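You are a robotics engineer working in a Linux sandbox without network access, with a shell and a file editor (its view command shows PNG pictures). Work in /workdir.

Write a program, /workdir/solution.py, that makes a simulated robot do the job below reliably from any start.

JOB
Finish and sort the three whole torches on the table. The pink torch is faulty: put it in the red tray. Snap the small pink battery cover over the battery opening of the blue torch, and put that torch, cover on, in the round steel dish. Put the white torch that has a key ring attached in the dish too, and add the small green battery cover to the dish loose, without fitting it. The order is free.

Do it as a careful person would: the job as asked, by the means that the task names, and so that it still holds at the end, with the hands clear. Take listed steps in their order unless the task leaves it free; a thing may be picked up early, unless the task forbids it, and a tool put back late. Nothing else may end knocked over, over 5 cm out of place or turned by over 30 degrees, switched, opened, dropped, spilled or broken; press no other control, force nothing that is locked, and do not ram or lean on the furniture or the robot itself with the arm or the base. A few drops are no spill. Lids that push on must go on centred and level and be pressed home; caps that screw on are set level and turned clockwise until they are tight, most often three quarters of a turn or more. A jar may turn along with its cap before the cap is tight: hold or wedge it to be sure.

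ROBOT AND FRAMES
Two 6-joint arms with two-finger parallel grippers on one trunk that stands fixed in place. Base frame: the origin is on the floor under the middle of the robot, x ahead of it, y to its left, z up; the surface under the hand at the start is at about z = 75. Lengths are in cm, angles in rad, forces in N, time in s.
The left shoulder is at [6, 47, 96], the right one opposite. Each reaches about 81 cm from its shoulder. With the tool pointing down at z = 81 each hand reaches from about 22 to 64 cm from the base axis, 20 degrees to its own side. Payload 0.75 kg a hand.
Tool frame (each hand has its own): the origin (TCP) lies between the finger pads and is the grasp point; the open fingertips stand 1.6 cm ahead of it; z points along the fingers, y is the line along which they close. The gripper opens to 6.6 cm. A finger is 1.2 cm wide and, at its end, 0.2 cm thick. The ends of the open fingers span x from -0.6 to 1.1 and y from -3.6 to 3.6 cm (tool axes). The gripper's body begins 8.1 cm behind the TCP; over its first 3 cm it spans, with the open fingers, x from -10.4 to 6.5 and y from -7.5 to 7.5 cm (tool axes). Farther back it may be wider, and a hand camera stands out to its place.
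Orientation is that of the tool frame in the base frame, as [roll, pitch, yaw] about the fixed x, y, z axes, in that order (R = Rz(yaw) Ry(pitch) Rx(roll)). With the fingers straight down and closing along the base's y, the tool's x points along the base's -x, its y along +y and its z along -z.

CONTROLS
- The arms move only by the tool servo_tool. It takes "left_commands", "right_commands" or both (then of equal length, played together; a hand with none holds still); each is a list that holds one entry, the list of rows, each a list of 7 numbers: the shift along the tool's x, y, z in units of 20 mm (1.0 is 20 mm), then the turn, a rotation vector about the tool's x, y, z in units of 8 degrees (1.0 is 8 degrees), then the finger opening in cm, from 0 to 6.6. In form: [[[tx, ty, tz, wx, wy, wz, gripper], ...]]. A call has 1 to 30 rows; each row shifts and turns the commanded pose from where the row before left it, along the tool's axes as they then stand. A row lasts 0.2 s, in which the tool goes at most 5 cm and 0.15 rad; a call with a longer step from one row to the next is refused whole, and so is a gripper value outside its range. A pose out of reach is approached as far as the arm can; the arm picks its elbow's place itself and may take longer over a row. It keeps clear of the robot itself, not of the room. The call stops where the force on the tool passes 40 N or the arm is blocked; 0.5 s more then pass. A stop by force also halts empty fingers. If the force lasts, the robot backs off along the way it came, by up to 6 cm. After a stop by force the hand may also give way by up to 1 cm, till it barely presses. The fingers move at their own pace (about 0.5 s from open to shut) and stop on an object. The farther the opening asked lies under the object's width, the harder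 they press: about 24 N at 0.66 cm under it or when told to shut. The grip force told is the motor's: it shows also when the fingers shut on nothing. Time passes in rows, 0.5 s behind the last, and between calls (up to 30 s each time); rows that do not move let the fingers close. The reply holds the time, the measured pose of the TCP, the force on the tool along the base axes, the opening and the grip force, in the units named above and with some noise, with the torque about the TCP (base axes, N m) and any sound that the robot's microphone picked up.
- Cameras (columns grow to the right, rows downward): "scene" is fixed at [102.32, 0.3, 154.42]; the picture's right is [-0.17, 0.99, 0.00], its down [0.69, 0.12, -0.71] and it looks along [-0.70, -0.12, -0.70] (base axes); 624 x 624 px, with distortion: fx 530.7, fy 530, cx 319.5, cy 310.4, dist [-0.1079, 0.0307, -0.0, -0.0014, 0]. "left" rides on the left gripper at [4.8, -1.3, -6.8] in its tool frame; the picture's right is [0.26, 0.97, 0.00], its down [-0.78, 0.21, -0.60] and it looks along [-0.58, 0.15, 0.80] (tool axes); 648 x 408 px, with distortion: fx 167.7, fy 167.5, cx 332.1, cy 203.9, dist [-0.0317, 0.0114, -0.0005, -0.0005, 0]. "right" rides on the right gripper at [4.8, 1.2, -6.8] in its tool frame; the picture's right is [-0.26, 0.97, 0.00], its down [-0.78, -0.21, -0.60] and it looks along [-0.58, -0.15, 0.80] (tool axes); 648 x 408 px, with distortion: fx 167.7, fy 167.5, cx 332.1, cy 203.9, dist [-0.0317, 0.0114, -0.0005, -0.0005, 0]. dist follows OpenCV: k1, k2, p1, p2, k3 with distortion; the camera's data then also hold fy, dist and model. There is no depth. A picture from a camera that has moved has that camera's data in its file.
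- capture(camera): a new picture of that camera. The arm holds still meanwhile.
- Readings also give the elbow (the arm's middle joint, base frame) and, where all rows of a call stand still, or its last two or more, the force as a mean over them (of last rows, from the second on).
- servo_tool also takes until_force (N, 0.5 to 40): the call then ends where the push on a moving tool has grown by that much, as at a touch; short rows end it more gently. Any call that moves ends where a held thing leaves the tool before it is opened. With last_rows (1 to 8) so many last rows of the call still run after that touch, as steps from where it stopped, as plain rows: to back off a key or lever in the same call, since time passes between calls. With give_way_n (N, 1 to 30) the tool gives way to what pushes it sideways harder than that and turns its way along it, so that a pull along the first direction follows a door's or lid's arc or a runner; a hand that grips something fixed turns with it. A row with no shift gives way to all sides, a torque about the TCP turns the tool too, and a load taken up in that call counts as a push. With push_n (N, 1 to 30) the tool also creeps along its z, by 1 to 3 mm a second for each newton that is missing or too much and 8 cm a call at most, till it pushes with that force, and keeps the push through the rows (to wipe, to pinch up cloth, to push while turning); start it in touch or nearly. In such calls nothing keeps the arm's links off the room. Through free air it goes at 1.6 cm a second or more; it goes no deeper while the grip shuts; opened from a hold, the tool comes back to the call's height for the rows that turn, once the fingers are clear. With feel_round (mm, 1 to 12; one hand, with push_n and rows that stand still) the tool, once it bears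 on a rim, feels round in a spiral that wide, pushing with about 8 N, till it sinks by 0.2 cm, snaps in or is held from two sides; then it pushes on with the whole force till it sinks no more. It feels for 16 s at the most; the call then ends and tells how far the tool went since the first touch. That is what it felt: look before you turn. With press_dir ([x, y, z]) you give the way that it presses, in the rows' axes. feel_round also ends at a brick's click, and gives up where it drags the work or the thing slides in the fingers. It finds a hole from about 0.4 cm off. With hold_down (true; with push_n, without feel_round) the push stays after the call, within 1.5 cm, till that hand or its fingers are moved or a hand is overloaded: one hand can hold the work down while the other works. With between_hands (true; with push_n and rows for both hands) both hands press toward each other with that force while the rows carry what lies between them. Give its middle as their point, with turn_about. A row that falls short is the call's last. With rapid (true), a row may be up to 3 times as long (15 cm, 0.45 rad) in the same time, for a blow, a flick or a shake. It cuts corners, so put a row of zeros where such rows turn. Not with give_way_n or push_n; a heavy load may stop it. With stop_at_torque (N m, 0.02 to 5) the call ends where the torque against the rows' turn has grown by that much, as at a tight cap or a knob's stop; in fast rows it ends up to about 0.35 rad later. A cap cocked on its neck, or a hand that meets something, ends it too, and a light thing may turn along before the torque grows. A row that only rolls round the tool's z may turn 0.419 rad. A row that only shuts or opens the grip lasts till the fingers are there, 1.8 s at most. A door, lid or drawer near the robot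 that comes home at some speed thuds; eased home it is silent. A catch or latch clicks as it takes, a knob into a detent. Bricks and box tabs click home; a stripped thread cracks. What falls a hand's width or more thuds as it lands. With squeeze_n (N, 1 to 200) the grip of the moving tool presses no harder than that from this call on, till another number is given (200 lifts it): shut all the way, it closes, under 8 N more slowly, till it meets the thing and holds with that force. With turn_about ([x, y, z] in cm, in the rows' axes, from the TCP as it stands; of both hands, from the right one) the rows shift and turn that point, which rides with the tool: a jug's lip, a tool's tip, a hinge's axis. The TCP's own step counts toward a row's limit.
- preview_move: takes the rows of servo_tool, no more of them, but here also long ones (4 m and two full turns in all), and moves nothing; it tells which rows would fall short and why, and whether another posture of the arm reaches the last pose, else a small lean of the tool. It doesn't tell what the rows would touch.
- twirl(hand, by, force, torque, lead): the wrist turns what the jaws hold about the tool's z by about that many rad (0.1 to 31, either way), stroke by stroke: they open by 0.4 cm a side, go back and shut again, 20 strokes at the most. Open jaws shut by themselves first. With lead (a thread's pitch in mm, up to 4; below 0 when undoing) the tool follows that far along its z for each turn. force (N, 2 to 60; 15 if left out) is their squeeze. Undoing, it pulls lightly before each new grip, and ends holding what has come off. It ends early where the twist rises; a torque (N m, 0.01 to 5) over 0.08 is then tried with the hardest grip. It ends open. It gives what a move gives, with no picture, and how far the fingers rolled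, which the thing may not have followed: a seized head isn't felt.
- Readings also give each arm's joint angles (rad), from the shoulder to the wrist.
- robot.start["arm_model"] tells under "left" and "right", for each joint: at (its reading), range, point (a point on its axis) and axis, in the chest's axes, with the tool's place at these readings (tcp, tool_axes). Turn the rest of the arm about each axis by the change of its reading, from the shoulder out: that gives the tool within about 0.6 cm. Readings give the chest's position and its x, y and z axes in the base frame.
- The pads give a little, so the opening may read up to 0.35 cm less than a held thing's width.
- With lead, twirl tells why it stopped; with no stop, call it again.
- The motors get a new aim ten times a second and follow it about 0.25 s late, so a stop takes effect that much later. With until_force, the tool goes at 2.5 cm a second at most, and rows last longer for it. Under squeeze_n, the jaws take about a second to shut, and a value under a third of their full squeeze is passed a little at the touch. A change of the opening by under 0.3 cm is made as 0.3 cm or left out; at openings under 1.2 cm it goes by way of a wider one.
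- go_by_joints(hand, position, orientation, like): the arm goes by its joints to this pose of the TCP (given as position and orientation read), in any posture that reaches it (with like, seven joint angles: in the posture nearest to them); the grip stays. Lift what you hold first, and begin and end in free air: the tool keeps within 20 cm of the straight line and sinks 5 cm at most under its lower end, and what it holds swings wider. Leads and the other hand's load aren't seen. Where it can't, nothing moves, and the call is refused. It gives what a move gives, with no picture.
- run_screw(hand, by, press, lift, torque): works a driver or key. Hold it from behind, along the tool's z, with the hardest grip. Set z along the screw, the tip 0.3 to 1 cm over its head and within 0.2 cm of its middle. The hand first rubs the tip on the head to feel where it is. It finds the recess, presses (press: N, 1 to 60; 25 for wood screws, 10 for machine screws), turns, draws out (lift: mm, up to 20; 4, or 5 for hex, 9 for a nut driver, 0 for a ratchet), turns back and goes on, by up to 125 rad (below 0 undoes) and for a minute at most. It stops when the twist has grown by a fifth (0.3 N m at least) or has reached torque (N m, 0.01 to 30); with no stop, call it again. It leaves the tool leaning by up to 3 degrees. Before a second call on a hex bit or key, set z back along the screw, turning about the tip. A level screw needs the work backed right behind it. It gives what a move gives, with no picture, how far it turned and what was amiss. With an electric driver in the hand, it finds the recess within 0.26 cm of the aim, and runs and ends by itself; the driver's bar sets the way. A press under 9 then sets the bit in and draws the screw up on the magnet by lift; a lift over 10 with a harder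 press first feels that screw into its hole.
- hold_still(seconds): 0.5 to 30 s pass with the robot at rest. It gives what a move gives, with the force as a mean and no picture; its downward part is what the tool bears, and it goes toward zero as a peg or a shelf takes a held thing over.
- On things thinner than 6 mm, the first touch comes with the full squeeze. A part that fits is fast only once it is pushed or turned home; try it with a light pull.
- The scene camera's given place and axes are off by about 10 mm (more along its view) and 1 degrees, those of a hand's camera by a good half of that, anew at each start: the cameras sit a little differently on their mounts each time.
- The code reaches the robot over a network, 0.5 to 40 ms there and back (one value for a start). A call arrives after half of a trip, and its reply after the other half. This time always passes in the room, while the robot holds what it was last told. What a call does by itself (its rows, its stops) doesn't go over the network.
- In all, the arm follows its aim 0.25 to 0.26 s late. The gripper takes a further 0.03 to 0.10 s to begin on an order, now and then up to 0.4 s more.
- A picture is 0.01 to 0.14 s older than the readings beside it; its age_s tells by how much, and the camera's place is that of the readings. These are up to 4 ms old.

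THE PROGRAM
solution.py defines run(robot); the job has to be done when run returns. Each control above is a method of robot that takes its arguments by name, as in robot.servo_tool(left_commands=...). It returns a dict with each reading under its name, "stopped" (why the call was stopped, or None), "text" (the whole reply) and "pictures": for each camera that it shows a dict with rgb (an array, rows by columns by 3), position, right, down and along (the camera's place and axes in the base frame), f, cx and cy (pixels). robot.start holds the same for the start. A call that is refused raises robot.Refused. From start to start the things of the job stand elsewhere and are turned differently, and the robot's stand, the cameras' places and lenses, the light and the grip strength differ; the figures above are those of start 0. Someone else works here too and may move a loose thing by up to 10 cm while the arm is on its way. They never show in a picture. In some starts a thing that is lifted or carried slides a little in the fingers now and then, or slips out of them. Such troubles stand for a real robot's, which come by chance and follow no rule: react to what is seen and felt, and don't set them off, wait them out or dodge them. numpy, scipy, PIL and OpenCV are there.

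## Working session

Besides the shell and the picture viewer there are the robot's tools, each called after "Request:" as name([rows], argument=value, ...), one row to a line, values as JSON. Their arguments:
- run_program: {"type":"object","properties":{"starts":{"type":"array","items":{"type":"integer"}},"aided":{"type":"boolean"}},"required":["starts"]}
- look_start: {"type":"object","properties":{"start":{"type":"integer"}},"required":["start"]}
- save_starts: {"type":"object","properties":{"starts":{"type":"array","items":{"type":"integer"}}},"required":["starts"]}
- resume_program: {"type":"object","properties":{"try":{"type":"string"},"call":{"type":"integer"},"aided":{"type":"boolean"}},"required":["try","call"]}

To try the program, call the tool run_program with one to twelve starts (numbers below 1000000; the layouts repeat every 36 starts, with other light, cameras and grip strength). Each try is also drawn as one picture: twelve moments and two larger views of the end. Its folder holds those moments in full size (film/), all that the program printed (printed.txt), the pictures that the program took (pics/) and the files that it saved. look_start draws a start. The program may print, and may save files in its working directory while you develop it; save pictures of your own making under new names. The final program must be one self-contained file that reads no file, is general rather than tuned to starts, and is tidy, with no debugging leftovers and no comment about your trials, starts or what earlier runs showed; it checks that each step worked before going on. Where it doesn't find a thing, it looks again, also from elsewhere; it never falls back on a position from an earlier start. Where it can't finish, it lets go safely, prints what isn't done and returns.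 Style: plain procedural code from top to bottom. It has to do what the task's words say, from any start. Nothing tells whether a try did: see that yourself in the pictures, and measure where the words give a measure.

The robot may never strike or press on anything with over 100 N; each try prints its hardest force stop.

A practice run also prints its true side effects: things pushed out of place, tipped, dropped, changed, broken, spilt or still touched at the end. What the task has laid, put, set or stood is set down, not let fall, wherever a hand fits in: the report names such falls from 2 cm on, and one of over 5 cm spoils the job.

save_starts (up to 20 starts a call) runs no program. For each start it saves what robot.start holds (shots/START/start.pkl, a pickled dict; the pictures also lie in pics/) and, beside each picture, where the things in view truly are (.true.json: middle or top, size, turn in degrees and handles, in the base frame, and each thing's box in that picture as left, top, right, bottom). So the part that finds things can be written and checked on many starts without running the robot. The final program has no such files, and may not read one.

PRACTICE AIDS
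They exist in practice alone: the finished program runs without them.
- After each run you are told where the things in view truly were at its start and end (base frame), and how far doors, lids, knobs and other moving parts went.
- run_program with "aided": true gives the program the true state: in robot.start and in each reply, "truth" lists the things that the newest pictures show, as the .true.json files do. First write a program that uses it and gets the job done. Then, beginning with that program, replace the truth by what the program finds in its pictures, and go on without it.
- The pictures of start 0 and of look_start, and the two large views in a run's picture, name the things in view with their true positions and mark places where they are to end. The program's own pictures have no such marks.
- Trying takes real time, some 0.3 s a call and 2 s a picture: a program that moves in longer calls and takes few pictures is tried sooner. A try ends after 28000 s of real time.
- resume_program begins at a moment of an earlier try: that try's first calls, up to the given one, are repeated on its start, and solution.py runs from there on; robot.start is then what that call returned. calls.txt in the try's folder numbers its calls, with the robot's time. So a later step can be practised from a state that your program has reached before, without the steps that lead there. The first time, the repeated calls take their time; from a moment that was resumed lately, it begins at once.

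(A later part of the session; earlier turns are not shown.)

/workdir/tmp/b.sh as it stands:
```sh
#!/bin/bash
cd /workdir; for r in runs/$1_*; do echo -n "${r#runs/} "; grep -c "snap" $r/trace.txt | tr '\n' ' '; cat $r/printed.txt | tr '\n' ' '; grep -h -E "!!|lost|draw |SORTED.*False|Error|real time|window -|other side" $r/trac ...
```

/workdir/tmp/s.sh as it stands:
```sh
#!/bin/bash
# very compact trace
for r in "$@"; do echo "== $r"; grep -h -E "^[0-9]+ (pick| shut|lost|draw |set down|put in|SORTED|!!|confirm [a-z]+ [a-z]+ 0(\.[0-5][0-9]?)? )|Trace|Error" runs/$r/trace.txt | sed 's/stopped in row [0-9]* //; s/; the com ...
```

Request:
run_program(starts=[2040,2041,2042,2043,2044,2045,2046,2047,2048,2049,2050,2051])

```text
start 2040: the program ran to its end; ended at 654 s after 330 calls; force stops 0; side effects: none; picture: runs/088_start2040/film.png
truly, at the start (base frame, cm): torch middle [45.2, -4.4, 76.5], turned -79.0 degrees; red reject tray middle [26.9, 32.8, 76.7], turned -19.0 degrees; covered torch middle [32.0, 14.4, 76.5], turned -159.0 degrees; steel parts dish middle [40.3, -19.2, 76.7], turned 114.0 degrees; battery cover middle [24.9, -7.6, 75.2], turned 147.0 degrees; torch middle [59.9, -22.9, 76.2], turned -69.0 degrees; battery cover middle [30.0, 10.0, 75.2], turned 90.0 degrees; mating upper half middle [52.0, 13.8, 75.7], turned 41.0 degrees; lower shell middle [53.5, 9.9, 75.7], turned 71.0 degrees; light module middle [53.4, 3.9, 75.7], turned -131.0 degrees; light module middle [53.1, -2.0, 75.5], turned -96.0 degrees; light module middle [57.0, -5.9, 75.5], turned -80.0 degrees; hair tie middle [61.7, -36.2, 81.1], turned 90.0 degrees; mating upper half middle [58.0, 9.3, 75.7], turned -166.0 degrees; light module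 middle [56.6, 2.3, 75.7], turned -106.0 degrees; mating upper half middle [59.1, 6.3, 75.9], turned 112.0 degrees
truly, at the end (base frame, cm): torch middle [25.8, 31.8, 76.6], turned 121.0 degrees; red reject tray middle [26.9, 32.8, 76.7], turned -19.0 degrees; covered torch middle [42.1, -19.9, 76.7], turned 31.0 degrees; steel parts dish middle [40.7, -19.5, 76.7], turned 113.0 degrees; battery cover middle [40.2, -20.3, 75.6], turned 39.0 degrees; torch middle [40.1, -17.6, 76.6], turned 22.0 degrees; press lever middle [48.9, 51.2, 100.2], turned to -0.0 degrees (shut 0.0, open 100.0); press ram middle [54.0, 47.0, 91.0], slid to -0.0 (shut 0.0, open 5.2); battery cover middle [40.6, -19.2, 78.1], turned 31.0 degrees; index card middle [46.0, -57.0, 75.1], turned 90.0 degrees; microfibre cloth middle [24.8, -66.3, 75.3], its own corners [[35.6, -76.5, 75.3], [35.1, -56.1, 75.3], [14.5, -56.5, 75.3], [15.0, -76.9, 75.4]], 100% lying open; hair tie middle [61.7, -36.2, 81.1], turned 90.0 degrees; tuck box lid middle [62.0, -37.0, 80.4], turned to -0.0 degrees (shut 0.0, open 150.0); screw jar middle [41.0, 66.0, 78.0], turned 90.0 degrees; tuck box middle [61.7, -37.0, 77.7], turned 90.0 degrees; mating upper half middle [52.0, 13.8, 75.7], turned 41.0 degrees
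truly, parts that move: press lever turns from 0 (shut) to 100 (open) degrees: -0 at the start, -0 to -0 on the way, -0 at the end; press ram slides from 0 (shut) to 52 (open) mm: -0 at the start, -0 to -0 on the way, -0 at the end; tuck box lid turns from 0 (shut) to 150 (open) degrees: -0 at the start, -0 to -0 on the way, -0 at the end; screwdriver run key slides from 0 (shut) to 2 (open) mm: -0 at the start, -0 to -0 on the way, -0 at the end; screwdriver direction slider slides from 0 (shut) to 7 (open) mm: 0 at the start, 0 to 0 on the way, 0 at the end; module switch slides from 0 (shut) to 0 (open) mm: -0 at the start, -0 to -0 on the way, -0 at the end; torch button slides from 0 (shut) to 1 (open) mm: -0 at the start, -0 to -0 on the way, -0 at the end

start 2041: the program ran to its end; ended at 545 s after 284 calls; force stops 0; side effects: none; picture: runs/088_start2041/film.png
truly, at the start (base frame, cm): torch middle [44.9, 0.6, 76.5], turned -107.0 degrees; red reject tray middle [35.4, 28.5, 76.7], turned -124.0 degrees; covered torch middle [34.9, -8.0, 76.5], turned -167.0 degrees; steel parts dish middle [45.7, -24.4, 76.7], turned 53.0 degrees; battery cover middle [33.4, -24.4, 75.2], turned 2.0 degrees; torch middle [59.9, -27.9, 76.2], turned -69.0 degrees; battery cover middle [30.0, 5.0, 75.2], turned 90.0 degrees; mating upper half middle [52.0, 8.8, 75.7], turned 41.0 degrees; lower shell middle [53.5, 4.9, 75.7], turned 71.0 degrees; light module middle [53.4, -1.1, 75.7], turned -131.0 degrees; light module middle [53.1, -7.0, 75.5], turned -96.0 degrees; mating upper half middle [58.0, 4.3, 75.7], turned -166.0 degrees; light module middle [56.6, -2.7, 75.7], turned -106.0 degrees; mating upper half middle [59.1, 1.3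, 75.9], turned 112.0 degrees; mating upper half middle [59.9, 8.5, 75.5], turned 161.0 degrees; light module middle [57.3, -5.5, 75.7], turned 59.0 degrees
truly, at the end (base frame, cm): torch middle [35.0, 25.7, 76.6], turned -14.0 degrees; red reject tray middle [35.4, 28.5, 76.7], turned -124.0 degrees; covered torch middle [46.5, -26.4, 76.8], turned 18.0 degrees; steel parts dish middle [45.7, -24.4, 76.7], turned 53.0 degrees; torch middle [45.9, -22.5, 76.7], turned -2.0 degrees; press lever middle [48.9, 46.2, 100.2], turned to -0.0 degrees (shut 0.0, open 100.0); press ram middle [54.0, 42.0, 91.0], slid to -0.0 (shut 0.0, open 5.2); battery cover middle [46.0, -27.4, 78.6], turned 18.0 degrees; screw jar middle [41.0, 61.0, 78.0], turned 90.0 degrees; hair tie middle [61.7, -41.2, 81.1], turned 90.0 degrees; index card middle [46.0, -62.0, 75.1], turned 90.0 degrees; tuck box lid middle [62.0, -42.0, 80.4], turned to -0.0 degrees (shut 0.0, open 150.0); tuck box middle [61.7, -42.0, 77.7], turned 90.0 degrees; microfibre cloth middle [24.8, -71.3, 75.3], its own corners [[35.6, -81.5, 75.3], [35.1, -61.1, 75.3], [14.5, -61.5, 75.3], [15.0, -81.9, 75.4]], 100% lying open; mating upper half middle [52.0, 8.8, 75.7], turned 41.0 degrees
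truly, parts that move: press lever turns from 0 (shut) to 100 (open) degrees: -0 at the start, -0 to -0 on the way, -0 at the end; press ram slides from 0 (shut) to 52 (open) mm: -0 at the start, -0 to -0 on the way, -0 at the end; screwdriver direction slider slides from 0 (shut) to 7 (open) mm: 0 at the start, 0 to 0 on the way, 0 at the end; screwdriver run key slides from 0 (shut) to 2 (open) mm: -0 at the start, -0 to -0 on the way, -0 at the end; tuck box lid turns from 0 (shut) to 150 (open) degrees: -0 at the start, -0 to -0 on the way, -0 at the end; torch button slides from 0 (shut) to 1 (open) mm: -0 at the start, -0 to -0 on the way, -0 at the end; module switch slides from 0 (shut) to 0 (open) mm: -0 at the start, -0 to -0 on the way, -0 at the end

start 2042: the program ran to its end; ended at 535 s after 276 calls; force stops 0; side effects: none; picture: runs/088_start2042/film.png
truly, at the start (base frame, cm): torch middle [52.9, 3.4, 76.5], turned 104.0 degrees; red reject tray middle [36.5, 26.0, 76.7], turned -19.0 degrees; covered torch middle [28.0, 1.5, 76.5], turned 34.0 degrees; steel parts dish middle [53.2, -13.4, 76.7], turned 108.0 degrees; battery cover middle [31.3, -18.6, 75.2], turned -162.0 degrees; torch middle [69.9, -27.9, 76.2], turned -69.0 degrees; battery cover middle [40.0, 5.0, 75.2], turned 90.0 degrees; light module middle [63.1, -7.0, 75.5], turned -96.0 degrees; light module middle [67.0, -10.9, 75.5], turned -80.0 degrees; mating upper half middle [62.0, 8.8, 75.7], turned 41.0 degrees; light module middle [63.4, -1.1, 75.7], turned -131.0 degrees; light module middle [67.3, -5.5, 75.7], turned 59.0 degrees; lower shell middle [63.5, 4.9, 75.7], turned 71.0 degrees; light module middle [66.6, -2.7, 75.7], turned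 -106.0 degrees; light module middle [72.7, -15.7, 75.7], turned -17.0 degrees; press ram middle [64.0, 42.0, 91.0], slid to -0.0 (shut 0.0, open 5.2)
truly, at the end (base frame, cm): torch middle [34.6, 24.9, 76.6], turned 123.0 degrees; red reject tray middle [36.5, 26.0, 76.7], turned -20.0 degrees; covered torch middle [54.2, -13.7, 76.7], turned 46.0 degrees; steel parts dish middle [53.2, -13.4, 76.7], turned 108.0 degrees; torch middle [51.7, -11.8, 76.7], turned -135.0 degrees; press ram middle [64.0, 42.0, 91.0], slid to -0.0 (shut 0.0, open 5.2); battery cover middle [52.7, -13.4, 78.0], turned 45.0 degrees; microfibre cloth middle [34.8, -71.3, 75.3], its own corners [[45.6, -81.5, 75.3], [45.1, -61.1, 75.3], [24.5, -61.5, 75.3], [25.0, -81.9, 75.4]], 100% lying open; index card middle [56.0, -62.0, 75.1], turned 90.0 degrees
truly, parts that move: press ram slides from 0 (shut) to 52 (open) mm: -0 at the start, -0 to -0 on the way, -0 at the end; screwdriver direction slider slides from 0 (shut) to 7 (open) mm: 0 at the start, 0 to 0 on the way, 0 at the end; press lever turns from 0 (shut) to 100 (open) degrees: -0 at the start, -0 to -0 on the way, -0 at the end; tuck box lid turns from 0 (shut) to 150 (open) degrees: -0 at the start, -0 to -0 on the way, -0 at the end; torch button slides from 0 (shut) to 1 (open) mm: -0 at the start, -0 to -0 on the way, -0 at the end

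start 2043: the program ran to its end; ended at 521 s after 269 calls; force stops 0; side effects: none; picture: runs/088_start2043/film.png
truly, at the start (base frame, cm): torch middle [54.0, -7.3, 76.5], turned 109.0 degrees; red reject tray middle [38.2, 31.1, 76.7], turned -6.0 degrees; covered torch middle [27.7, -8.4, 76.5], turned -154.0 degrees; steel parts dish middle [54.8, -27.0, 76.7], turned -119.0 degrees; battery cover middle [30.6, -24.0, 75.2], turned 174.0 degrees; torch middle [69.9, -27.8, 76.2], turned -69.0 degrees; battery cover middle [40.0, 5.0, 75.2], turned 90.0 degrees; mating upper half middle [62.0, 8.8, 75.7], turned 41.0 degrees; lower shell middle [63.5, 4.9, 75.7], turned 71.0 degrees; light module middle [63.4, -1.1, 75.7], turned -131.0 degrees; light module middle [63.1, -6.9, 75.5], turned -96.0 degrees; mating upper half middle [68.0, 4.4, 75.7], turned -166.0 degrees; light module middle [66.6, -2.7, 75.7], turned -106.0 degrees; light module middle [67.0, -10.9, 75.5], turned -80.0 degrees; mating upper half middle [69.9, 8.5, 75.5], turned 161.0 degrees; mating upper half middle [69.1, 1.4, 75.9], turned 112.0 degrees
truly, at the end (base frame, cm): torch middle [38.3, 32.7, 76.6], turned 158.0 degrees; red reject tray middle [38.2, 31.1, 76.7], turned -6.0 degrees; covered torch middle [56.2, -28.9, 76.9], turned 34.0 degrees; steel parts dish middle [54.8, -27.0, 76.7], turned -119.0 degrees; battery cover middle [54.9, -27.2, 75.6], turned -149.0 degrees; torch middle [55.0, -25.6, 77.0], turned -148.0 degrees; press lever middle [58.9, 46.2, 100.2], turned to -0.0 degrees (shut 0.0, open 100.0); battery cover middle [55.9, -29.8, 78.7], turned 35.0 degrees; press ram middle [64.0, 42.0, 91.0], slid to -0.0 (shut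 0.0, open 5.2); screw jar middle [51.0, 61.0, 78.0], turned 90.0 degrees; microfibre cloth middle [34.8, -71.3, 75.3], its own corners [[45.7, -81.5, 75.3], [45.2, -61.0, 75.3], [24.6, -61.5, 75.3], [25.1, -81.9, 75.4]], 100% lying open
truly, parts that move: press lever turns from 0 (shut) to 100 (open) degrees: -0 at the start, -0 to -0 on the way, -0 at the end; press ram slides from 0 (shut) to 52 (open) mm: -0 at the start, -0 to -0 on the way, -0 at the end; screwdriver direction slider slides from 0 (shut) to 7 (open) mm: 0 at the start, 0 to 0 on the way, 0 at the end; tuck box lid turns from 0 (shut) to 150 (open) degrees: -0 at the start, -0 to -0 on the way, -0 at the end; torch button slides from 0 (shut) to 1 (open) mm: -0 at the start, -0 to -0 on the way, -0 at the end

start 2044: the program ran to its end; ended at 556 s after 278 calls; force stops 0; side effects: none; picture: runs/088_start2044/film.png
truly, at the start (base frame, cm): torch middle [43.2, 9.6, 76.5], turned -87.0 degrees; red reject tray middle [31.6, 27.9, 76.7], turned 59.0 degrees; covered torch middle [26.6, -12.1, 76.5], turned -134.0 degrees; steel parts dish middle [46.7, -9.3, 76.7], turned -86.0 degrees; battery cover middle [32.8, -23.2, 75.2], turned -170.0 degrees; torch middle [64.9, -27.9, 76.2], turned -69.0 degrees; battery cover middle [35.0, 5.0, 75.2], turned 90.0 degrees; mating upper half middle [57.0, 8.8, 75.7], turned 41.0 degrees; lower shell middle [58.5, 4.9, 75.7], turned 71.0 degrees; light module middle [58.4, -1.1, 75.7], turned -131.0 degrees; light module middle [58.1, -6.9, 75.5], turned -96.0 degrees; mating upper half middle [63.0, 4.4, 75.7], turned -166.0 degrees; light module middle [61.6, -2.7, 75.7], turned -106.0 degrees; mating upper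 half middle [64.1, 1.4, 75.9], turned 112.0 degrees; mating upper half middle [64.9, 8.5, 75.5], turned 161.0 degrees; light module middle [62.3, -5.5, 75.7], turned 59.0 degrees
truly, at the end (base frame, cm): torch middle [29.7, 26.3, 76.6], turned -27.0 degrees; red reject tray middle [31.6, 27.9, 76.7], turned 59.0 degrees; covered torch middle [47.1, -11.0, 76.6], turned 42.0 degrees; steel parts dish middle [46.7, -9.3, 76.7], turned -86.0 degrees; battery cover middle [46.5, -9.2, 75.6], turned -138.0 degrees; torch middle [45.8, -7.4, 76.6], turned -141.0 degrees; press lever middle [53.9, 46.2, 100.2], turned to -0.0 degrees (shut 0.0, open 100.0); press ram middle [59.0, 42.0, 91.0], slid to -0.0 (shut 0.0, open 5.2); battery cover middle [45.2, -10.2, 76.8], turned 42.0 degrees; microfibre cloth middle [29.8, -71.3, 75.3], its own corners [[40.7, -81.5, 75.3], [40.2, -61.0, 75.3], [19.6, -61.5, 75.3], [20.1, -81.9, 75.4]], 100% lying open; torch button middle [44.6, -7.0, 76.4], slid to -0.0 (shut 0.0, open 0.1); index card middle [51.0, -62.0, 75.1], turned 90.0 degrees; hair tie middle [66.7, -41.2, 81.1], turned 90.0 degrees; tuck box lid middle [67.0, -42.0, 80.4], turned to -0.0 degrees (shut 0.0, open 150.0)
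truly, parts that move: press lever turns from 0 (shut) to 100 (open) degrees: -0 at the start, -0 to -0 on the way, -0 at the end; press ram slides from 0 (shut) to 52 (open) mm: -0 at the start, -0 to -0 on the way, -0 at the end; screwdriver direction slider slides from 0 (shut) to 7 (open) mm: 0 at the start, 0 to 0 on the way, 0 at the end; screwdriver run key slides from 0 (shut) to 2 (open) mm: -0 at the start, -0 to -0 on the way, -0 at the end; tuck box lid turns from 0 (shut) to 150 (open) degrees: -0 at the start, -0 to -0 on the way, -0 at the end; torch button slides from 0 (shut) to 1 (open) mm: -0 at the start, -0 to -0 on the way, -0 at the end

start 2045: the program ran to its end; ended at 1507 s after 609 calls; force stops 0; side effects: battery cover was let fall 4 cm into its place; picture: runs/088_start2045/film.png
truly, at the start (base frame, cm): torch middle [40.5, 3.6, 76.5], turned 139.0 degrees; red reject tray middle [31.4, 27.6, 76.7], turned 166.0 degrees; covered torch middle [21.5, -18.1, 76.5], turned 171.0 degrees; steel parts dish middle [47.7, -26.6, 76.7], turned -108.0 degrees; battery cover middle [31.1, -16.9, 75.2], turned 5.0 degrees; torch middle [59.9, -32.9, 76.2], turned -69.0 degrees; hair tie middle [61.7, -46.2, 81.1], turned 90.0 degrees; tuck box lid middle [62.0, -47.0, 80.4], turned to -0.0 degrees (shut 0.0, open 150.0); tuck box middle [61.7, -47.0, 77.7], turned 90.0 degrees; battery cover middle [30.0, 0.0, 75.2], turned 90.0 degrees; tumbler lid middle [73.7, -41.6, 92.5], turned 90.0 degrees; drinking tumbler middle [73.7, -41.6, 83.4], turned 90.0 degrees; mating upper half middle [52.0, 3.8, 75.7], turned 41.0 degrees; sponge middle [59.5, -66.0, 76.6]; index card middle [46.0, -67.0, 75.1], turned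 90.0 degrees; lower shell middle [53.5, -0.1, 75.7], turned 71.0 degrees
truly, at the end (base frame, cm): torch middle [29.4, 25.8, 76.6], turned 115.0 degrees; red reject tray middle [31.4, 27.6, 76.7], turned 166.0 degrees; covered torch middle [48.8, -28.8, 76.9], turned 36.0 degrees; steel parts dish middle [47.7, -26.6, 76.7], turned -109.0 degrees; torch middle [46.6, -24.9, 76.7], turned -146.0 degrees; press lever middle [48.9, 41.2, 100.2], turned to -0.0 degrees (shut 0.0, open 100.0); press ram middle [54.0, 37.0, 91.0], slid to -0.0 (shut 0.0, open 5.2); battery cover middle [47.9, -28.8, 78.7], turned 52.0 degrees; screw jar middle [41.0, 56.0, 78.0], turned 90.0 degrees; hair tie middle [61.7, -46.2, 81.1], turned 90.0 degrees; tuck box lid middle [62.0, -47.0, 80.4], turned to -0.0 degrees (shut 0.0, open 150.0); tuck box middle [61.7, -47.0, 77.7], turned 90.0 degrees; index card middle [46.0, -67.0, 75.1], turned 90.0 degrees; light module middle [53.1, -12.0, 75.5], turned -96.0 degrees; light module middle [57.0, -15.9, 75.5], turned -80.0 degrees
truly, parts that move: tuck box lid turns from 0 (shut) to 150 (open) degrees: -0 at the start, -0 to -0 on the way, -0 at the end; press lever turns from 0 (shut) to 100 (open) degrees: -0 at the start, -0 to -0 on the way, -0 at the end; press ram slides from 0 (shut) to 52 (open) mm: -0 at the start, -0 to -0 on the way, -0 at the end; screwdriver direction slider slides from 0 (shut) to 7 (open) mm: 0 at the start, 0 to 0 on the way, 0 at the end; screwdriver run key slides from 0 (shut) to 2 (open) mm: -0 at the start, -0 to -0 on the way, -0 at the end; torch button slides from 0 (shut) to 1 (open) mm: -0 at the start, -0 to -0 on the way, -0 at the end; module switch slides from 0 (shut) to 0 (open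) mm: -0 at the start, -0 to -0 on the way, -0 at the end
Not done: the green cover is not in the dish.

start 2046: the program ran to its end; ended at 1777 s after 882 calls; force stops 0; side effects: none; picture: runs/088_start2046/film.png
truly, at the start (base frame, cm): torch middle [48.1, 2.4, 76.5], turned -122.0 degrees; red reject tray middle [37.7, 38.4, 76.7], turned 19.0 degrees; covered torch middle [21.6, -3.0, 76.5], turned -102.0 degrees; steel parts dish middle [43.9, -17.5, 76.7], turned 82.0 degrees; battery cover middle [38.6, -31.6, 75.2], turned -164.0 degrees; torch middle [64.9, -22.9, 76.2], turned -69.0 degrees; battery cover middle [35.0, 10.0, 75.2], turned 90.0 degrees; mating upper half middle [57.0, 13.8, 75.7], turned 41.0 degrees; lower shell middle [58.5, 9.9, 75.7], turned 71.0 degrees; light module middle [58.4, 3.9, 75.7], turned -131.0 degrees; light module middle [58.1, -1.9, 75.5], turned -96.0 degrees; light module middle [62.0, -5.9, 75.5], turned -80.0 degrees; light module middle [61.6, 2.3, 75.7], turned -106.0 degrees; light module middle [62.3, -0.5, 75.7], turned 59.0 degrees; mating upper half middle [63.0, 9.4, 75.7], turned -166.0 degrees; hair tie middle [66.7, -36.2, 81.1], turned 90.0 degrees
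truly, at the end (base frame, cm): torch middle [37.7, 38.4, 76.6], turned -19.0 degrees; red reject tray middle [37.7, 38.4, 76.7], turned 19.0 degrees; covered torch middle [51.9, -14.0, 76.9], turned 39.0 degrees; steel parts dish middle [50.4, -13.4, 76.7], turned 84.0 degrees; battery cover middle [50.4, -13.3, 75.6], turned -133.0 degrees; torch middle [49.5, -11.6, 76.8], turned 18.0 degrees; press lever middle [53.9, 51.2, 100.2], turned to -0.0 degrees (shut 0.0, open 100.0); press ram middle [59.0, 47.0, 91.0], slid to -0.0 (shut 0.0, open 5.2); microfibre cloth middle [29.8, -66.3, 75.3], its own corners [[40.7, -76.5, 75.3], [40.2, -56.0, 75.3], [19.6, -56.5, 75.3], [20.1, -76.9, 75.4]], 100% lying open; battery cover middle [51.1, -14.0, 78.7], turned 37.0 degrees; screw jar middle [46.0, 66.0, 78.0], turned 90.0 degrees; index card middle [51.0, -57.0, 75.1], turned 90.0 degrees; hair tie middle [66.7, -36.2, 81.1], turned 90.0 degrees; tuck box lid middle [67.0, -37.0, 80.4], turned to -0.0 degrees (shut 0.0, open 150.0)
truly, parts that move: press lever turns from 0 (shut) to 100 (open) degrees: -0 at the start, -0 to -0 on the way, -0 at the end; press ram slides from 0 (shut) to 52 (open) mm: -0 at the start, -0 to -0 on the way, -0 at the end; tuck box lid turns from 0 (shut) to 150 (open) degrees: -0 at the start, -0 to -0 on the way, -0 at the end; screwdriver direction slider slides from 0 (shut) to 7 (open) mm: 0 at the start, 0 to 0 on the way, 0 at the end; module switch slides from 0 (shut) to 0 (open) mm: -0 at the start, -0 to -0 on the way, -0 at the end; torch button slides from 0 (shut) to 1 (open) mm: -0 at the start, -0 to -0 on the way, -0 at the end; screwdriver run key slides from 0 (shut) to 2 (open) mm: -0 at the start, -0 to -0 on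 the way, -0 at the end

start 2047: the program ran to its end; ended at 553 s after 284 calls; force stops 0; side effects: none; picture: runs/088_start2047/film.png
truly, at the start (base frame, cm): torch middle [39.9, -5.6, 76.5], turned -86.0 degrees; red reject tray middle [31.5, 15.3, 76.7], turned 7.0 degrees; covered torch middle [20.9, -10.9, 76.5], turned -27.0 degrees; steel parts dish middle [42.7, -30.3, 76.7], turned 155.0 degrees; battery cover middle [26.3, -41.0, 75.2], turned 28.0 degrees; torch middle [59.9, -32.9, 76.2], turned -69.0 degrees; battery cover middle [30.0, 0.0, 75.2], turned 90.0 degrees; hair tie middle [61.7, -46.2, 81.1], turned 90.0 degrees; tuck box lid middle [62.0, -47.0, 80.4], turned to -0.0 degrees (shut 0.0, open 150.0); tuck box middle [61.7, -47.0, 77.7], turned 90.0 degrees; index card middle [46.0, -67.0, 75.1], turned 90.0 degrees; mating upper half middle [52.0, 3.8, 75.7], turned 41.0 degrees; tumbler lid middle [73.7, -41.6, 92.5], turned 90.0 degrees; lower shell middle [53.5, -0.1, 75.7], turned 71.0 degrees; light module middle [53.4, -6.1, 75.7], turned -131.0 degrees; sponge middle [59.5, -66.0, 76.6]
truly, at the end (base frame, cm): torch middle [33.3, 16.5, 76.6], turned -54.0 degrees; red reject tray middle [31.5, 15.3, 76.7], turned 7.0 degrees; covered torch middle [43.5, -31.9, 76.9], turned -148.0 degrees; steel parts dish middle [42.7, -30.3, 76.7], turned 155.0 degrees; battery cover middle [42.8, -30.4, 75.6], turned 32.0 degrees; torch middle [42.1, -29.2, 76.7], turned 46.0 degrees; battery cover middle [43.9, -31.2, 78.8], turned -147.0 degrees; hair tie middle [61.7, -46.2, 81.1], turned 90.0 degrees; tuck box lid middle [62.0, -47.0, 80.4], turned to -0.0 degrees (shut 0.0, open 150.0); tuck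 box middle [61.7, -47.0, 77.7], turned 90.0 degrees; index card middle [46.0, -67.0, 75.1], turned 90.0 degrees; light module middle [53.1, -12.0, 75.5], turned -96.0 degrees; light module middle [57.0, -15.9, 75.5], turned -80.0 degrees
truly, parts that move: tuck box lid turns from 0 (shut) to 150 (open) degrees: -0 at the start, -0 to -0 on the way, -0 at the end; press lever turns from 0 (shut) to 100 (open) degrees: -0 at the start, -0 to -0 on the way, -0 at the end; press ram slides from 0 (shut) to 52 (open) mm: -0 at the start, -0 to -0 on the way, -0 at the end; screwdriver direction slider slides from 0 (shut) to 7 (open) mm: 0 at the start, 0 to 0 on the way, 0 at the end; screwdriver run key slides from 0 (shut) to 2 (open) mm: -0 at the start, -0 to -0 on the way, -0 at the end; torch button slides from 0 (shut) to 1 (open) mm: -0 at the start, -0 to -0 on the way, -0 at the end; module switch slides from 0 (shut) to 0 (open) mm: -0 at the start, -0 to -0 on the way, -0 at the end

start 2048: the program ran to its end; ended at 521 s after 266 calls; force stops 0; side effects: none; picture: runs/088_start2048/film.png
truly, at the start (base frame, cm): torch middle [44.4, 4.6, 76.5], turned 70.0 degrees; red reject tray middle [27.5, 3.7, 76.7], turned -174.0 degrees; covered torch middle [24.3, -16.4, 76.5], turned -108.0 degrees; steel parts dish middle [44.3, -20.6, 76.7], turned 179.0 degrees; battery cover middle [30.4, -38.9, 75.2], turned -106.0 degrees; torch middle [64.9, -32.9, 76.2], turned -69.0 degrees; battery cover middle [35.0, 0.0, 75.2], turned 90.0 degrees; mating upper half middle [57.0, 3.8, 75.7], turned 41.0 degrees; hair tie middle [66.7, -46.2, 81.1], turned 90.0 degrees; lower shell middle [58.5, -0.1, 75.7], turned 71.0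 degrees; tuck box lid middle [67.0, -47.0, 80.4], turned to -0.0 degrees (shut 0.0, open 150.0); light module middle [58.4, -6.1, 75.7], turned -131.0 degrees; tuck box middle [66.7, -47.0, 77.7], turned 90.0 degrees
truly, at the end (base frame, cm): torch middle [28.9, 5.4, 76.6], turned 126.0 degrees; red reject tray middle [27.5, 3.7, 76.7], turned -174.0 degrees; covered torch middle [45.5, -23.0, 76.7], turned 40.0 degrees; steel parts dish middle [44.3, -20.6, 76.7], turned 179.0 degrees; battery cover middle [44.6, -20.7, 75.6], turned -133.0 degrees; torch middle [43.6, -18.9, 76.6], turned -145.0 degrees; battery cover middle [45.8, -24.7, 77.8], turned 39.0 degrees; torch button middle [42.5, -18.4, 76.4], slid to -0.0 (shut 0.0, open 0.1); hair tie middle [66.7, -46.2, 81.1], turned 90.0 degrees
truly, parts that move: tuck box lid turns from 0 (shut) to 150 (open) degrees: -0 at the start, -0 to -0 on the way, -0 at the end; press lever turns from 0 (shut) to 100 (open) degrees: -0 at the start, -0 to -0 on the way, -0 at the end; screwdriver direction slider slides from 0 (shut) to 7 (open) mm: 0 at the start, 0 to 0 on the way, 0 at the end; screwdriver run key slides from 0 (shut) to 2 (open) mm: -0 at the start, -0 to -0 on the way, -0 at the end; press ram slides from 0 (shut) to 52 (open) mm: -0 at the start, -0 to -0 on the way, -0 at the end; torch button slides from 0 (shut) to 1 (open) mm: -0 at the start, -0 to -0 on the way, -0 at the end

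start 2049: the program ran to its end; ended at 528 s after 275 calls; force stops 0; side effects: none; picture: runs/088_start2049/film.png
truly, at the start (base frame, cm): torch middle [45.5, -4.2, 76.5], turned 47.0 degrees; red reject tray middle [32.0, 24.4, 76.7], turned 54.0 degrees; covered torch middle [25.9, -1.2, 76.5], turned 85.0 degrees; steel parts dish middle [44.3, -20.2, 76.7], turned 112.0 degrees; battery cover middle [27.8, -15.9, 75.2], turned 165.0 degrees; torch middle [59.9, -27.9, 76.2], turned -69.0 degrees; battery cover middle [30.0, 5.0, 75.2], turned 90.0 degrees; light module middle [57.0, -10.9, 75.5], turned -80.0 degrees; light module middle [53.1, -7.0, 75.5], turned -96.0 degrees; light module middle [62.7, -15.7, 75.7], turned -17.0 degrees; hair tie middle [61.7, -41.2, 81.1], turned 90.0 degrees; light module middle [57.3, -5.5, 75.7], turned 59.0 degrees; tuck box lid middle [62.0, -42.0, 80.4], turned to -0.0 degrees (shut 0.0, open 150.0); light module middle [53.4, -1.1, 75.7], turned -131.0 degrees; light module middle [61.5, -7.5, 75.7], turned -95.0 degrees; light module middle [56.6, -2.7, 75.7], turned -106.0 degrees
truly, at the end (base frame, cm): torch middle [33.0, 26.4, 76.6], turned 142.0 degrees; red reject tray middle [32.0, 24.4, 76.7], turned 54.0 degrees; covered torch middle [45.3, -21.0, 76.8], turned 12.0 degrees; steel parts dish middle [44.3, -20.2, 76.7], turned 112.0 degrees; torch middle [44.4, -18.4, 76.7], turned 7.0 degrees; press lever middle [48.9, 46.2, 100.2], turned to -0.0 degrees (shut 0.0, open 100.0); press ram middle [54.0, 42.0, 91.0], slid to -0.0 (shut 0.0, open 5.2); battery cover middle [44.3, -20.1, 78.4], turned 12.0 degrees; hair tie middle [61.7, -41.2, 81.1], turned 90.0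 degrees; index card middle [46.0, -62.0, 75.1], turned 90.0 degrees; tuck box lid middle [62.0, -42.0, 80.4], turned to -0.0 degrees (shut 0.0, open 150.0); tuck box middle [61.7, -42.0, 77.7], turned 90.0 degrees; microfibre cloth middle [24.8, -71.3, 75.3], its own corners [[35.6, -81.5, 75.3], [35.1, -61.1, 75.3], [14.5, -61.5, 75.3], [15.0, -81.9, 75.4]], 100% lying open; mating upper half middle [52.0, 8.8, 75.7], turned 41.0 degrees
truly, parts that move: tuck box lid turns from 0 (shut) to 150 (open) degrees: -0 at the start, -0 to -0 on the way, -0 at the end; press lever turns from 0 (shut) to 100 (open) degrees: -0 at the start, -0 to -0 on the way, -0 at the end; press ram slides from 0 (shut) to 52 (open) mm: -0 at the start, -0 to -0 on the way, -0 at the end; screwdriver direction slider slides from 0 (shut) to 7 (open) mm: 0 at the start, 0 to 0 on the way, 0 at the end; screwdriver run key slides from 0 (shut) to 2 (open) mm: -0 at the start, -0 to -0 on the way, -0 at the end; module switch slides from 0 (shut) to 0 (open) mm: -0 at the start, -0 to -0 on the way, -0 at the end; torch button slides from 0 (shut) to 1 (open) mm: -0 at the start, -0 to -0 on the way, -0 at the end

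start 2050: the program ran to its end; ended at 560 s after 289 calls; force stops 0; side effects: none; picture: runs/088_start2050/film.png
truly, at the start (base frame, cm): torch middle [50.2, -2.5, 76.5], turned -87.0 degrees; red reject tray middle [27.2, 15.0, 76.7], turned 179.0 degrees; covered torch middle [29.7, -5.3, 76.5], turned 18.0 degrees; steel parts dish middle [52.4, -18.2, 76.7], turned -110.0 degrees; battery cover middle [35.1, -14.3, 75.2], turned 51.0 degrees; torch middle [69.9, -27.9, 76.2], turned -69.0 degrees; battery cover middle [40.0, 5.0, 75.2], turned 90.0 degrees; mating upper half middle [62.0, 8.8, 75.7], turned 41.0 degrees; lower shell middle [63.5, 4.9, 75.7], turned 71.0 degrees; light module middle [63.4, -1.1, 75.7], turned -131.0 degrees; light module middle [63.1, -7.0, 75.5], turned -96.0 degrees; light module middle [66.6, -2.7, 75.7], turned -106.0 degrees; mating upper half middle [68.0, 4.3, 75.7], turned -166.0 degrees; light module middle [67.3, -5.5, 75.7], turned 59.0 degrees; mating upper half middle [69.1, 1.3, 75.9], turned 112.0 degrees; mating upper half middle [69.9, 8.5, 75.5], turned 161.0 degrees
truly, at the end (base frame, cm): torch middle [25.8, 14.5, 76.6], turned 96.0 degrees; red reject tray middle [27.2, 15.0, 76.7], turned 179.0 degrees; covered torch middle [52.7, -20.0, 76.6], turned 32.0 degrees; steel parts dish middle [52.4, -18.2, 76.7], turned -110.0 degrees; torch middle [52.5, -16.5, 76.8], turned 11.0 degrees; press lever middle [58.9, 46.2, 100.2], turned to -0.0 degrees (shut 0.0, open 100.0); press ram middle [64.0, 42.0, 91.0], slid to -0.0 (shut 0.0, open 5.2); battery cover middle [51.0, -18.9, 76.6], turned 32.0 degrees; microfibre cloth middle [34.8, -71.3, 75.3], its own corners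 [[45.6, -81.5, 75.3], [45.1, -61.1, 75.3], [24.5, -61.5, 75.3], [25.0, -81.9, 75.4]], 100% lying open
truly, parts that move: press lever turns from 0 (shut) to 100 (open) degrees: -0 at the start, -0 to -0 on the way, -0 at the end; press ram slides from 0 (shut) to 52 (open) mm: -0 at the start, -0 to -0 on the way, -0 at the end; tuck box lid turns from 0 (shut) to 150 (open) degrees: -0 at the start, -0 to -0 on the way, -0 at the end; torch button slides from 0 (shut) to 1 (open) mm: -0 at the start, -0 to -0 on the way, -0 at the end

start 2051: the program ran to its end; ended at 526 s after 274 calls; force stops 0; side effects: none; picture: runs/088_start2051/film.png
truly, at the start (base frame, cm): torch middle [42.5, 1.5, 76.5], turned -162.0 degrees; red reject tray middle [30.7, 25.7, 76.7], turned 105.0 degrees; covered torch middle [27.1, 3.1, 76.5], turned 49.0 degrees; steel parts dish middle [46.5, -21.5, 76.7], turned 113.0 degrees; battery cover middle [29.8, -32.1, 75.2], turned 134.0 degrees; torch middle [64.9, -22.9, 76.2], turned -69.0 degrees; battery cover middle [35.0, 10.0, 75.2], turned 90.0 degrees; mating upper half middle [57.0, 13.8, 75.7], turned 41.0 degrees; lower shell middle [58.5, 9.9, 75.7], turned 71.0 degrees; light module middle [58.4, 3.9, 75.7], turned -131.0 degrees; light module middle [58.1, -2.0, 75.5], turned -96.0 degrees; light module middle [61.6, 2.3, 75.7], turned -106.0 degrees; mating upper half middle [63.0, 9.3, 75.7], turned -166.0 degrees; light module middle [62.3, -0.5, 75.7], turned 59.0 degrees; mating upper half middle [64.1, 6.3, 75.9], turned 112.0 degrees; mating upper half middle [64.9, 13.5, 75.5], turned 161.0 degrees
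truly, at the end (base frame, cm): torch middle [34.0, 28.4, 77.0], turned -59.0 degrees; red reject tray middle [30.7, 25.7, 76.7], turned 105.0 degrees; covered torch middle [47.4, -21.9, 76.7], turned 53.0 degrees; steel parts dish middle [46.5, -21.5, 76.7], turned 113.0 degrees; torch middle [45.1, -20.2, 76.7], turned 46.0 degrees; press lever middle [53.9, 51.2, 100.2], turned to -0.0 degrees (shut 0.0, open 100.0); press ram middle [59.0, 47.0, 91.0], slid to -0.0 (shut 0.0, open 5.2); battery cover middle [45.9, -21.8, 78.1], turned 53.0 degrees; microfibre cloth middle [29.8, -66.3, 75.3], its own corners [[40.6, -76.5, 75.3], [40.1, -56.1, 75.3], [19.5, -56.5, 75.3], [20.0, -76.9, 75.4]], 100% lying open; index card middle [51.0, -57.0, 75.1], turned 90.0 degrees; screw jar middle [46.0, 66.0, 78.0], turned 90.0 degrees; hair tie middle [66.7, -36.2, 81.1], turned 90.0 degrees; tuck box lid middle [67.0, -37.0, 80.4], turned to -0.0 degrees (shut 0.0, open 150.0)
truly, parts that move: press lever turns from 0 (shut) to 100 (open) degrees: -0 at the start, -0 to -0 on the way, -0 at the end; press ram slides from 0 (shut) to 52 (open) mm: -0 at the start, -0 to -0 on the way, -0 at the end; tuck box lid turns from 0 (shut) to 150 (open) degrees: -0 at the start, -0 to -0 on the way, -0 at the end; screwdriver direction slider slides from 0 (shut) to 7 (open) mm: 0 at the start, 0 to 0 on the way, 0 at the end; torch button slides from 0 (shut) to 1 (open) mm: -0 at the start, -0 to -0 on the way, -0 at the end
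```

```bash
cd /workdir; tmp/b.sh 088 | cut -c1-400; W=300 tmp/s.sh 088_start2045 088_start2046
```

```text
088_start2040 1 63 SORTED green cover False False|188 !! drop|189 lost pink cover 0.0|211 SORTED blue torch False False|330 |
088_start2041 1 284 |
088_start2042 1 276 |
088_start2043 1 67 SORTED green cover False False|269 |
088_start2044 1 278 |
088_start2045 1 Not done: the green cover is not in the dish. 68 SORTED green cover False False|81 !! drop|81 lost green cover 0.0|112 SORTED green cover False False|140 SORTED green cover False False|260 !! drop|260 lost pink cover 0.0|361 SORTED green cover False False|416 SORTED green cover False False|471 SORTED green cover False False|526 SORTED green cover False False|554 SORTED green cover 
088_start2046 1 61 !! right hand out of reach, approached as far as the arm can: row 1|63 !! right hand out of reach, approached as far as the arm can: row 2|64 !! right hand out of reach, approached as far as the arm can: row 1|65 !! left hand out of reach, approached as far as the arm can: row 2 |70 !! left hand out of reach, approached as far as the arm can: row 3 |71 !! left hand out of reach,
088_start2047 1 284 |
088_start2048 1 109 draw left 9.3 3.7 |266 |
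088_start2049 1 275 |
088_start2050 1 289 |
088_start2051 1 274 |
== 088_start2045
34 left pink-torch (0,0,0,2.4) shut 2.49 PUT => True True
61 right green-cover (180,0,0,-0.2) => False False
70 right green-cover (180,12,0,-0.2) shut 1.14 PUT [81 !! (right hand): the held thing left the tool] [81 lost green cover 0.0] => False False
 => False False
143 right white-torch (0,0,8,2.4) shut 2.44 PUT => True True
170 right pink-cover (0,0,0,-0.2)
179 right blue-torch (0,24,0,-1.1) shut 2.18 SET
203 right blue-torch (0,40,0,-1.1) shut 2.16
229 left pink-cover (180,-24,0,-0.2) shut 1.1 [260 !! (left hand): the held thing left the tool] [260 lost pink cover 0.0] [288 !! heard: snap] PUT => True True
 => False False
 => False False
 => False False
 => False False
 => False False
 => False False

== 088_start2046
34 left pink-torch (180,15,15,2.2750000000000004) shut 2.41 PUT [61 !! right hand out of reach, approached as far as the arm can: row 11 (row 11: the arm would meet the other arm; short by 0.4 cm and 0.0 rad)] [63 !! right hand out of reach, approached as far as the arm can: row 2 (row 2: the arm wo
 [108 !! left hand out of reach, approached as far as the arm can: row 1 (row 1: the arm would meet the other arm; short by 2.6 cm and 0.017 rad)] [109 !! left hand out of reach, approached as far as the arm can: row 1 (row 1: the arm would meet the other arm; short by 1.0 cm and 0.017 rad)] [110 !!
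 [175 !! left hand out of reach, approached as far as the arm can: row 1 (row 1: the arm would meet the other arm; short by 2.4 cm and 0.017 rad) | the left wrist leant on something, up to 6 N] [176 !! left hand out of reach, approached as far as the arm can: row 1 (row 1: the arm would meet the oth
 [242 !! left hand out of reach, approached as far as the arm can: row 1 (row 1: the arm would meet the other arm; short by 2.4 cm and 0.017 rad) | the left wrist leant on something, up to 7 N] [243 !! left hand out of reach, approached as far as the arm can: row 1 (row 1: the arm would meet the oth
258 right green-cover (0,-12,0,-0.2) shut 1.16 PUT PUT => True True
293 right white-torch (0,0,21,2.4) shut 2.51 PUT => True True
321 left pink-cover (0,0,0,-0.2)
335 right blue-torch (180,15,-42,2.2750000000000004) shut 2.36 SET
365 right blue-torch (0,24,0,-1.1) shut 3.06 SET
389 right blue-torch (0,40,0,-1.1) shut 0.0
410 right blue-torch (0,-15,0,2.475) shut 2.41 SET [439 confirm blue torch 0.54 [178] <[ 32.03 -11.45 76.49] [ 1. 7. 112.]>] [443 confirm blue torch 0.59 [181] <[ 32.03 -11.46 76.48] [ 0. 7. 111.]>] => False False
475 left pink-cover (0,0,0,-0.2)
488 right blue-torch (0,24,0,-1.1)
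501 right blue-torch (0,32,0,-1.1)
514 right blue-torch (0,24,0,-1.1)
530 right blue-torch (0,32,0,-1.1)
546 right blue-torch (0,24,0,-1.1) shut 3.18 SET
575 right blue-torch (0,40,0,-1.1) shut 0.0 => False False
593 left pink-cover (0,-12,0,-0.2)
602 left blue-torch (0,24,0,-1.1) shut 3.02 SET
631 right blue-torch (0,40,0,-1.1)
645 left blue-torch (0,0,0,2.4) shut 2.41 SET [672 confirm blue torch 0.47 [179] <[28.08 3.92 76.19] [ 97. -1. 120.]>]
680 right blue-torch (0,24,0,-1.1) shut 3.06 SET
710 right blue-torch (0,40,0,-1.1)
726 right blue-torch (0,40,0,-1.1) shut 2.19
753 left pink-cover (180,-24,0,-0.2) shut 1.16 [830 !! heard: snap] PUT => True True
857 left pink-torch (180,15,-8,2.2750000000000004) shut 2.49 PUT => True True
```

```bash
cd /workdir && awk '$1>=75 && $1<=141' runs/088_start2045/trace.txt | grep -v "changed .* 0.0" | cut -c1-200; echo; awk '$1>=230 && $1<=365' runs/088_start2045/trace.txt | grep -v "changed .* 0.0" | cut -c1-160 | head -70
```

```text
76  near True [132] 0.89 <[ 31.15 -11.62  75.  ] [ 0.  0. 67.]>
76  hollow 0.0
79  at [-0.11 -0.17  0.1  -0.3   0.4   0.6 ] [-2.  -4.9  5. ]
80  shut 1.14 1.27 [ 0.18  0.   -0.14 -0.    0.5  -0.  ]
80 put in green cover <[ 47.77 -26.79  77.37] [-179.   21. -150.]>
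81 !! stopped in row 18 (right hand): the held thing left the tool; the commanded pose is now the measured one
81 lost green cover 0.0
85   changed dish 1.9
85   sight dish 0.83 <[ 48.27 -26.54  75.  ] [ -1.   0. -14.]>
85   sight green cover
85   changed dish 1.9
86   sight green cover
88   sight green cover
90   sight green cover 0.67 <[65.99  9.97 75.  ] [-0.  0. 61.]> 0.6 [60.4  14.54]
92   sight green cover 0.6 <[72.91 12.18 75.  ] [  0.   0. 104.]> 0.56 [71.7  15.03]
94   sight green cover 0.7 <[73.06 15.5  75.  ] [  0.   0. 129.]> 0.62 [72.31 16.69]
95   sight green cover
97   sight green cover
101   sight green cover
103   sight green cover 0.56 <[ 51.74 -24.97  75.  ] [ -0.  -0. -71.]>
105   sight green cover
107   sight green cover
108   sight green cover
110   sight green cover
112 SORTED green cover False False
112 reach green cover 100.0 100.0
113   sight green cover
114   sight green cover
116   sight green cover
118   sight green cover 0.6 <[60.53 14.56 75.  ] [  -0.   -0. -121.]> 0.59 [60.55 14.56] 0.57 [65.35  9.  ]
120   sight green cover 0.64 <[73.08 12.94 75.  ] [ -0.  -0. -54.]> 0.58 [65.5  9.2]
122   sight green cover 0.66 <[72.85 15.45 75.  ] [ -0.  -0. -57.]> 0.59 [72.19 16.72]
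123   sight green cover 0.56 <[61.5  15.83 75.  ] [-0. -0.  0.]>
125   sight green cover
129   sight green cover
131   sight green cover 0.57 <[ 51.75 -25.01  75.  ] [ -0.  -0. -73.]>
133   sight green cover
135   sight green cover 0.55 <[61.99 15.27 75.  ] [  -0.   -0. -165.]>
136   sight green cover
138   sight green cover
140   sight green cover
140   sight green cover
140   sight green cover
140   sight green cover
140   sight green cover
140   sight green cover
140   sight green cover
140   sight green cover
140   sight green cover
140   sight green cover
140   sight green cover
140   sight green cover
140   sight green cover
140   sight green cover
140   sight green cover
140   sight green cover
140   sight green cover 0.57 <[ 51.75 -25.01  75.  ] [ -0.  -0. -73.]>
140   sight green cover
140   sight green cover
140   sight green cover
140   sight green cover
140   sight green cover
140   sight green cover
140   sight green cover
140   sight green cover
140   sight green cover
140 SORTED green cover False False
140 reach white torch 0.3 0.3

232  near True [140] 1.0 <[30.44 -0.23 75.  ] [-0. -0. 90.]>
235  near True [129] 0.99 <[30.44 -0.23 75.  ] [-0. -0. 90.]>
235  hollow 0.002
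238  at [-0.08  0.08  0.12  0.3  -0.1  -0.  ] [-3.8  6.5  4. ]
239  shut 1.1 1.27 [-0.04  0.   -0.14  0.   -0.3   0.  ]
241  load [132] 0.5 [ 0.09  0.04  0.05 -0.    0.5  -0.  ]
241 STATE ahead
243  load [85, 85] 0.47 [ 0.09  0.04 -0.03 -0.    1.2  -0.1 ]
244  cover 0.62 [ 0.06  0.05  1.21 -0.1   0.7  -0.4 ] [-0.1   0.1   1.21 -0.    0.7  -3.2 ]
257  cover 0.65 [ 0.17  0.06  0.46  0.1  -0.4   0.2 ] [ 0.25  0.07  0.46  0.1  -0.4  -2.3 ]
260 !! stopped in row 1 (left hand): the held thing left the tool; the commanded pose is now the measured one
260 lost pink cover 0.0
263  cover 0.97 [0.   0.   0.15 0.   0.   0.  ] [ 0.09  0.04  0.15  0.    0.   16.3 ]
280  press 3.5 [0.06 0.11 0.1 ] [ 31.66 -10.83  77.26]
281  press 6.7 [0.05 0.12 0.08] [ 31.66 -10.83  77.26]
282  press 7.9 [0.05 0.11 0.07] [ 31.66 -10.83  77.26]
283  press 9.6 [0.04 0.12 0.05] [ 31.66 -10.83  77.26]
284  press 10.7 [0.03 0.14 0.04] [ 31.66 -10.83  77.26]
285  press 12.3 [0.02 0.15 0.02] [ 31.66 -10.83  77.26]
286  press 12.9 [-0.01  0.18  0.01] [ 31.66 -10.83  77.26]
287  press 15.8 [-0.01  0.19 -0.  ] [ 31.66 -10.83  77.26]
288 !! heard: snap
288  press 18.1 [-0.03  0.22 -0.08] [ 31.66 -10.83  77.26]
290  cover 0.47 [ 0.09  0.04  0.15  0.    0.   16.3 ] [ 0.1  -0.13  0.15 -0.    0.   10.  ]
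292 put in blue torch <[ 48.3  -29.67  79.04] [171. -24.  47.]>
294   stands dish 0.57 [-0.06 -0.17]
297  down 2.7 [-0.13 -0.01 -0.07 -0.1   0.2  -0.2 ] [-4.7 -1.3 -2.5] 2.16
298  down 2.1 [-0.11 -0.   -0.08 -0.    0.    0.4 ] [-3.4 -1.  -1.3] 2.16
299  down 1.5 [-0.07 -0.05 -0.04 -0.2   0.   -0.  ] [ 7.7  3.2 -1.2] 2.16
300  down 1.0 [ 0.11 -0.04  0.15  0.   -0.3  -0.1 ] [-3.  -0.2 -3.5] 2.16
301  down 0.5 [-0.09 -0.11 -0.03 -0.3   0.1  -0.2 ] [ 4.6  1.9 -2.3] 2.16
302  down 0 [-0.02 -0.05  0.05  0.   -0.   -0.1 ] [ 0.2 -0.4 -3.7] 2.16
306   changed dish 34.4
306   sight dish
306   stands dish 1.0 [0.01 0.01]
306   changed white torch 7.2
306   sight white torch 0.74 <[ 46.8  -25.67  76.2 ] [ -98.    1. -145.]>
306   changed white torch 18.1
306   sight blue torch
306   sight green cover
306   changed dish 34.4
306 SORTED blue torch True True
307   sight green cover
309   sight green cover
311   sight green cover
313   sight green cover 0.67 <[71.73 15.07 75.  ] [ -0.  -0. -57.]>
315   sight green cover 0.61 <[72.38 16.65 75.  ] [  0.   0. 116.]> 0.61 [73.15 15.5 ]
316   sight green cover
318   sight green cover
322   sight green cover
324   sight green cover
326   sight green cover
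328   sight green cover 0.59 <[65.07  9.43 75.  ] [-0.  0. 54.]>
329   sight green cover
331   sight green cover
333   sight green cover
333   sight green cover
333   sight green cover
333   sight green cover
333   sight green cover
333   sight green cover
333   sight green cover
333   sight green cover
333   sight green cover
333   sight green cover
333   sight green cover
333   sight green cover
333   sight green cover
333   sight green cover
333   sight green cover
```

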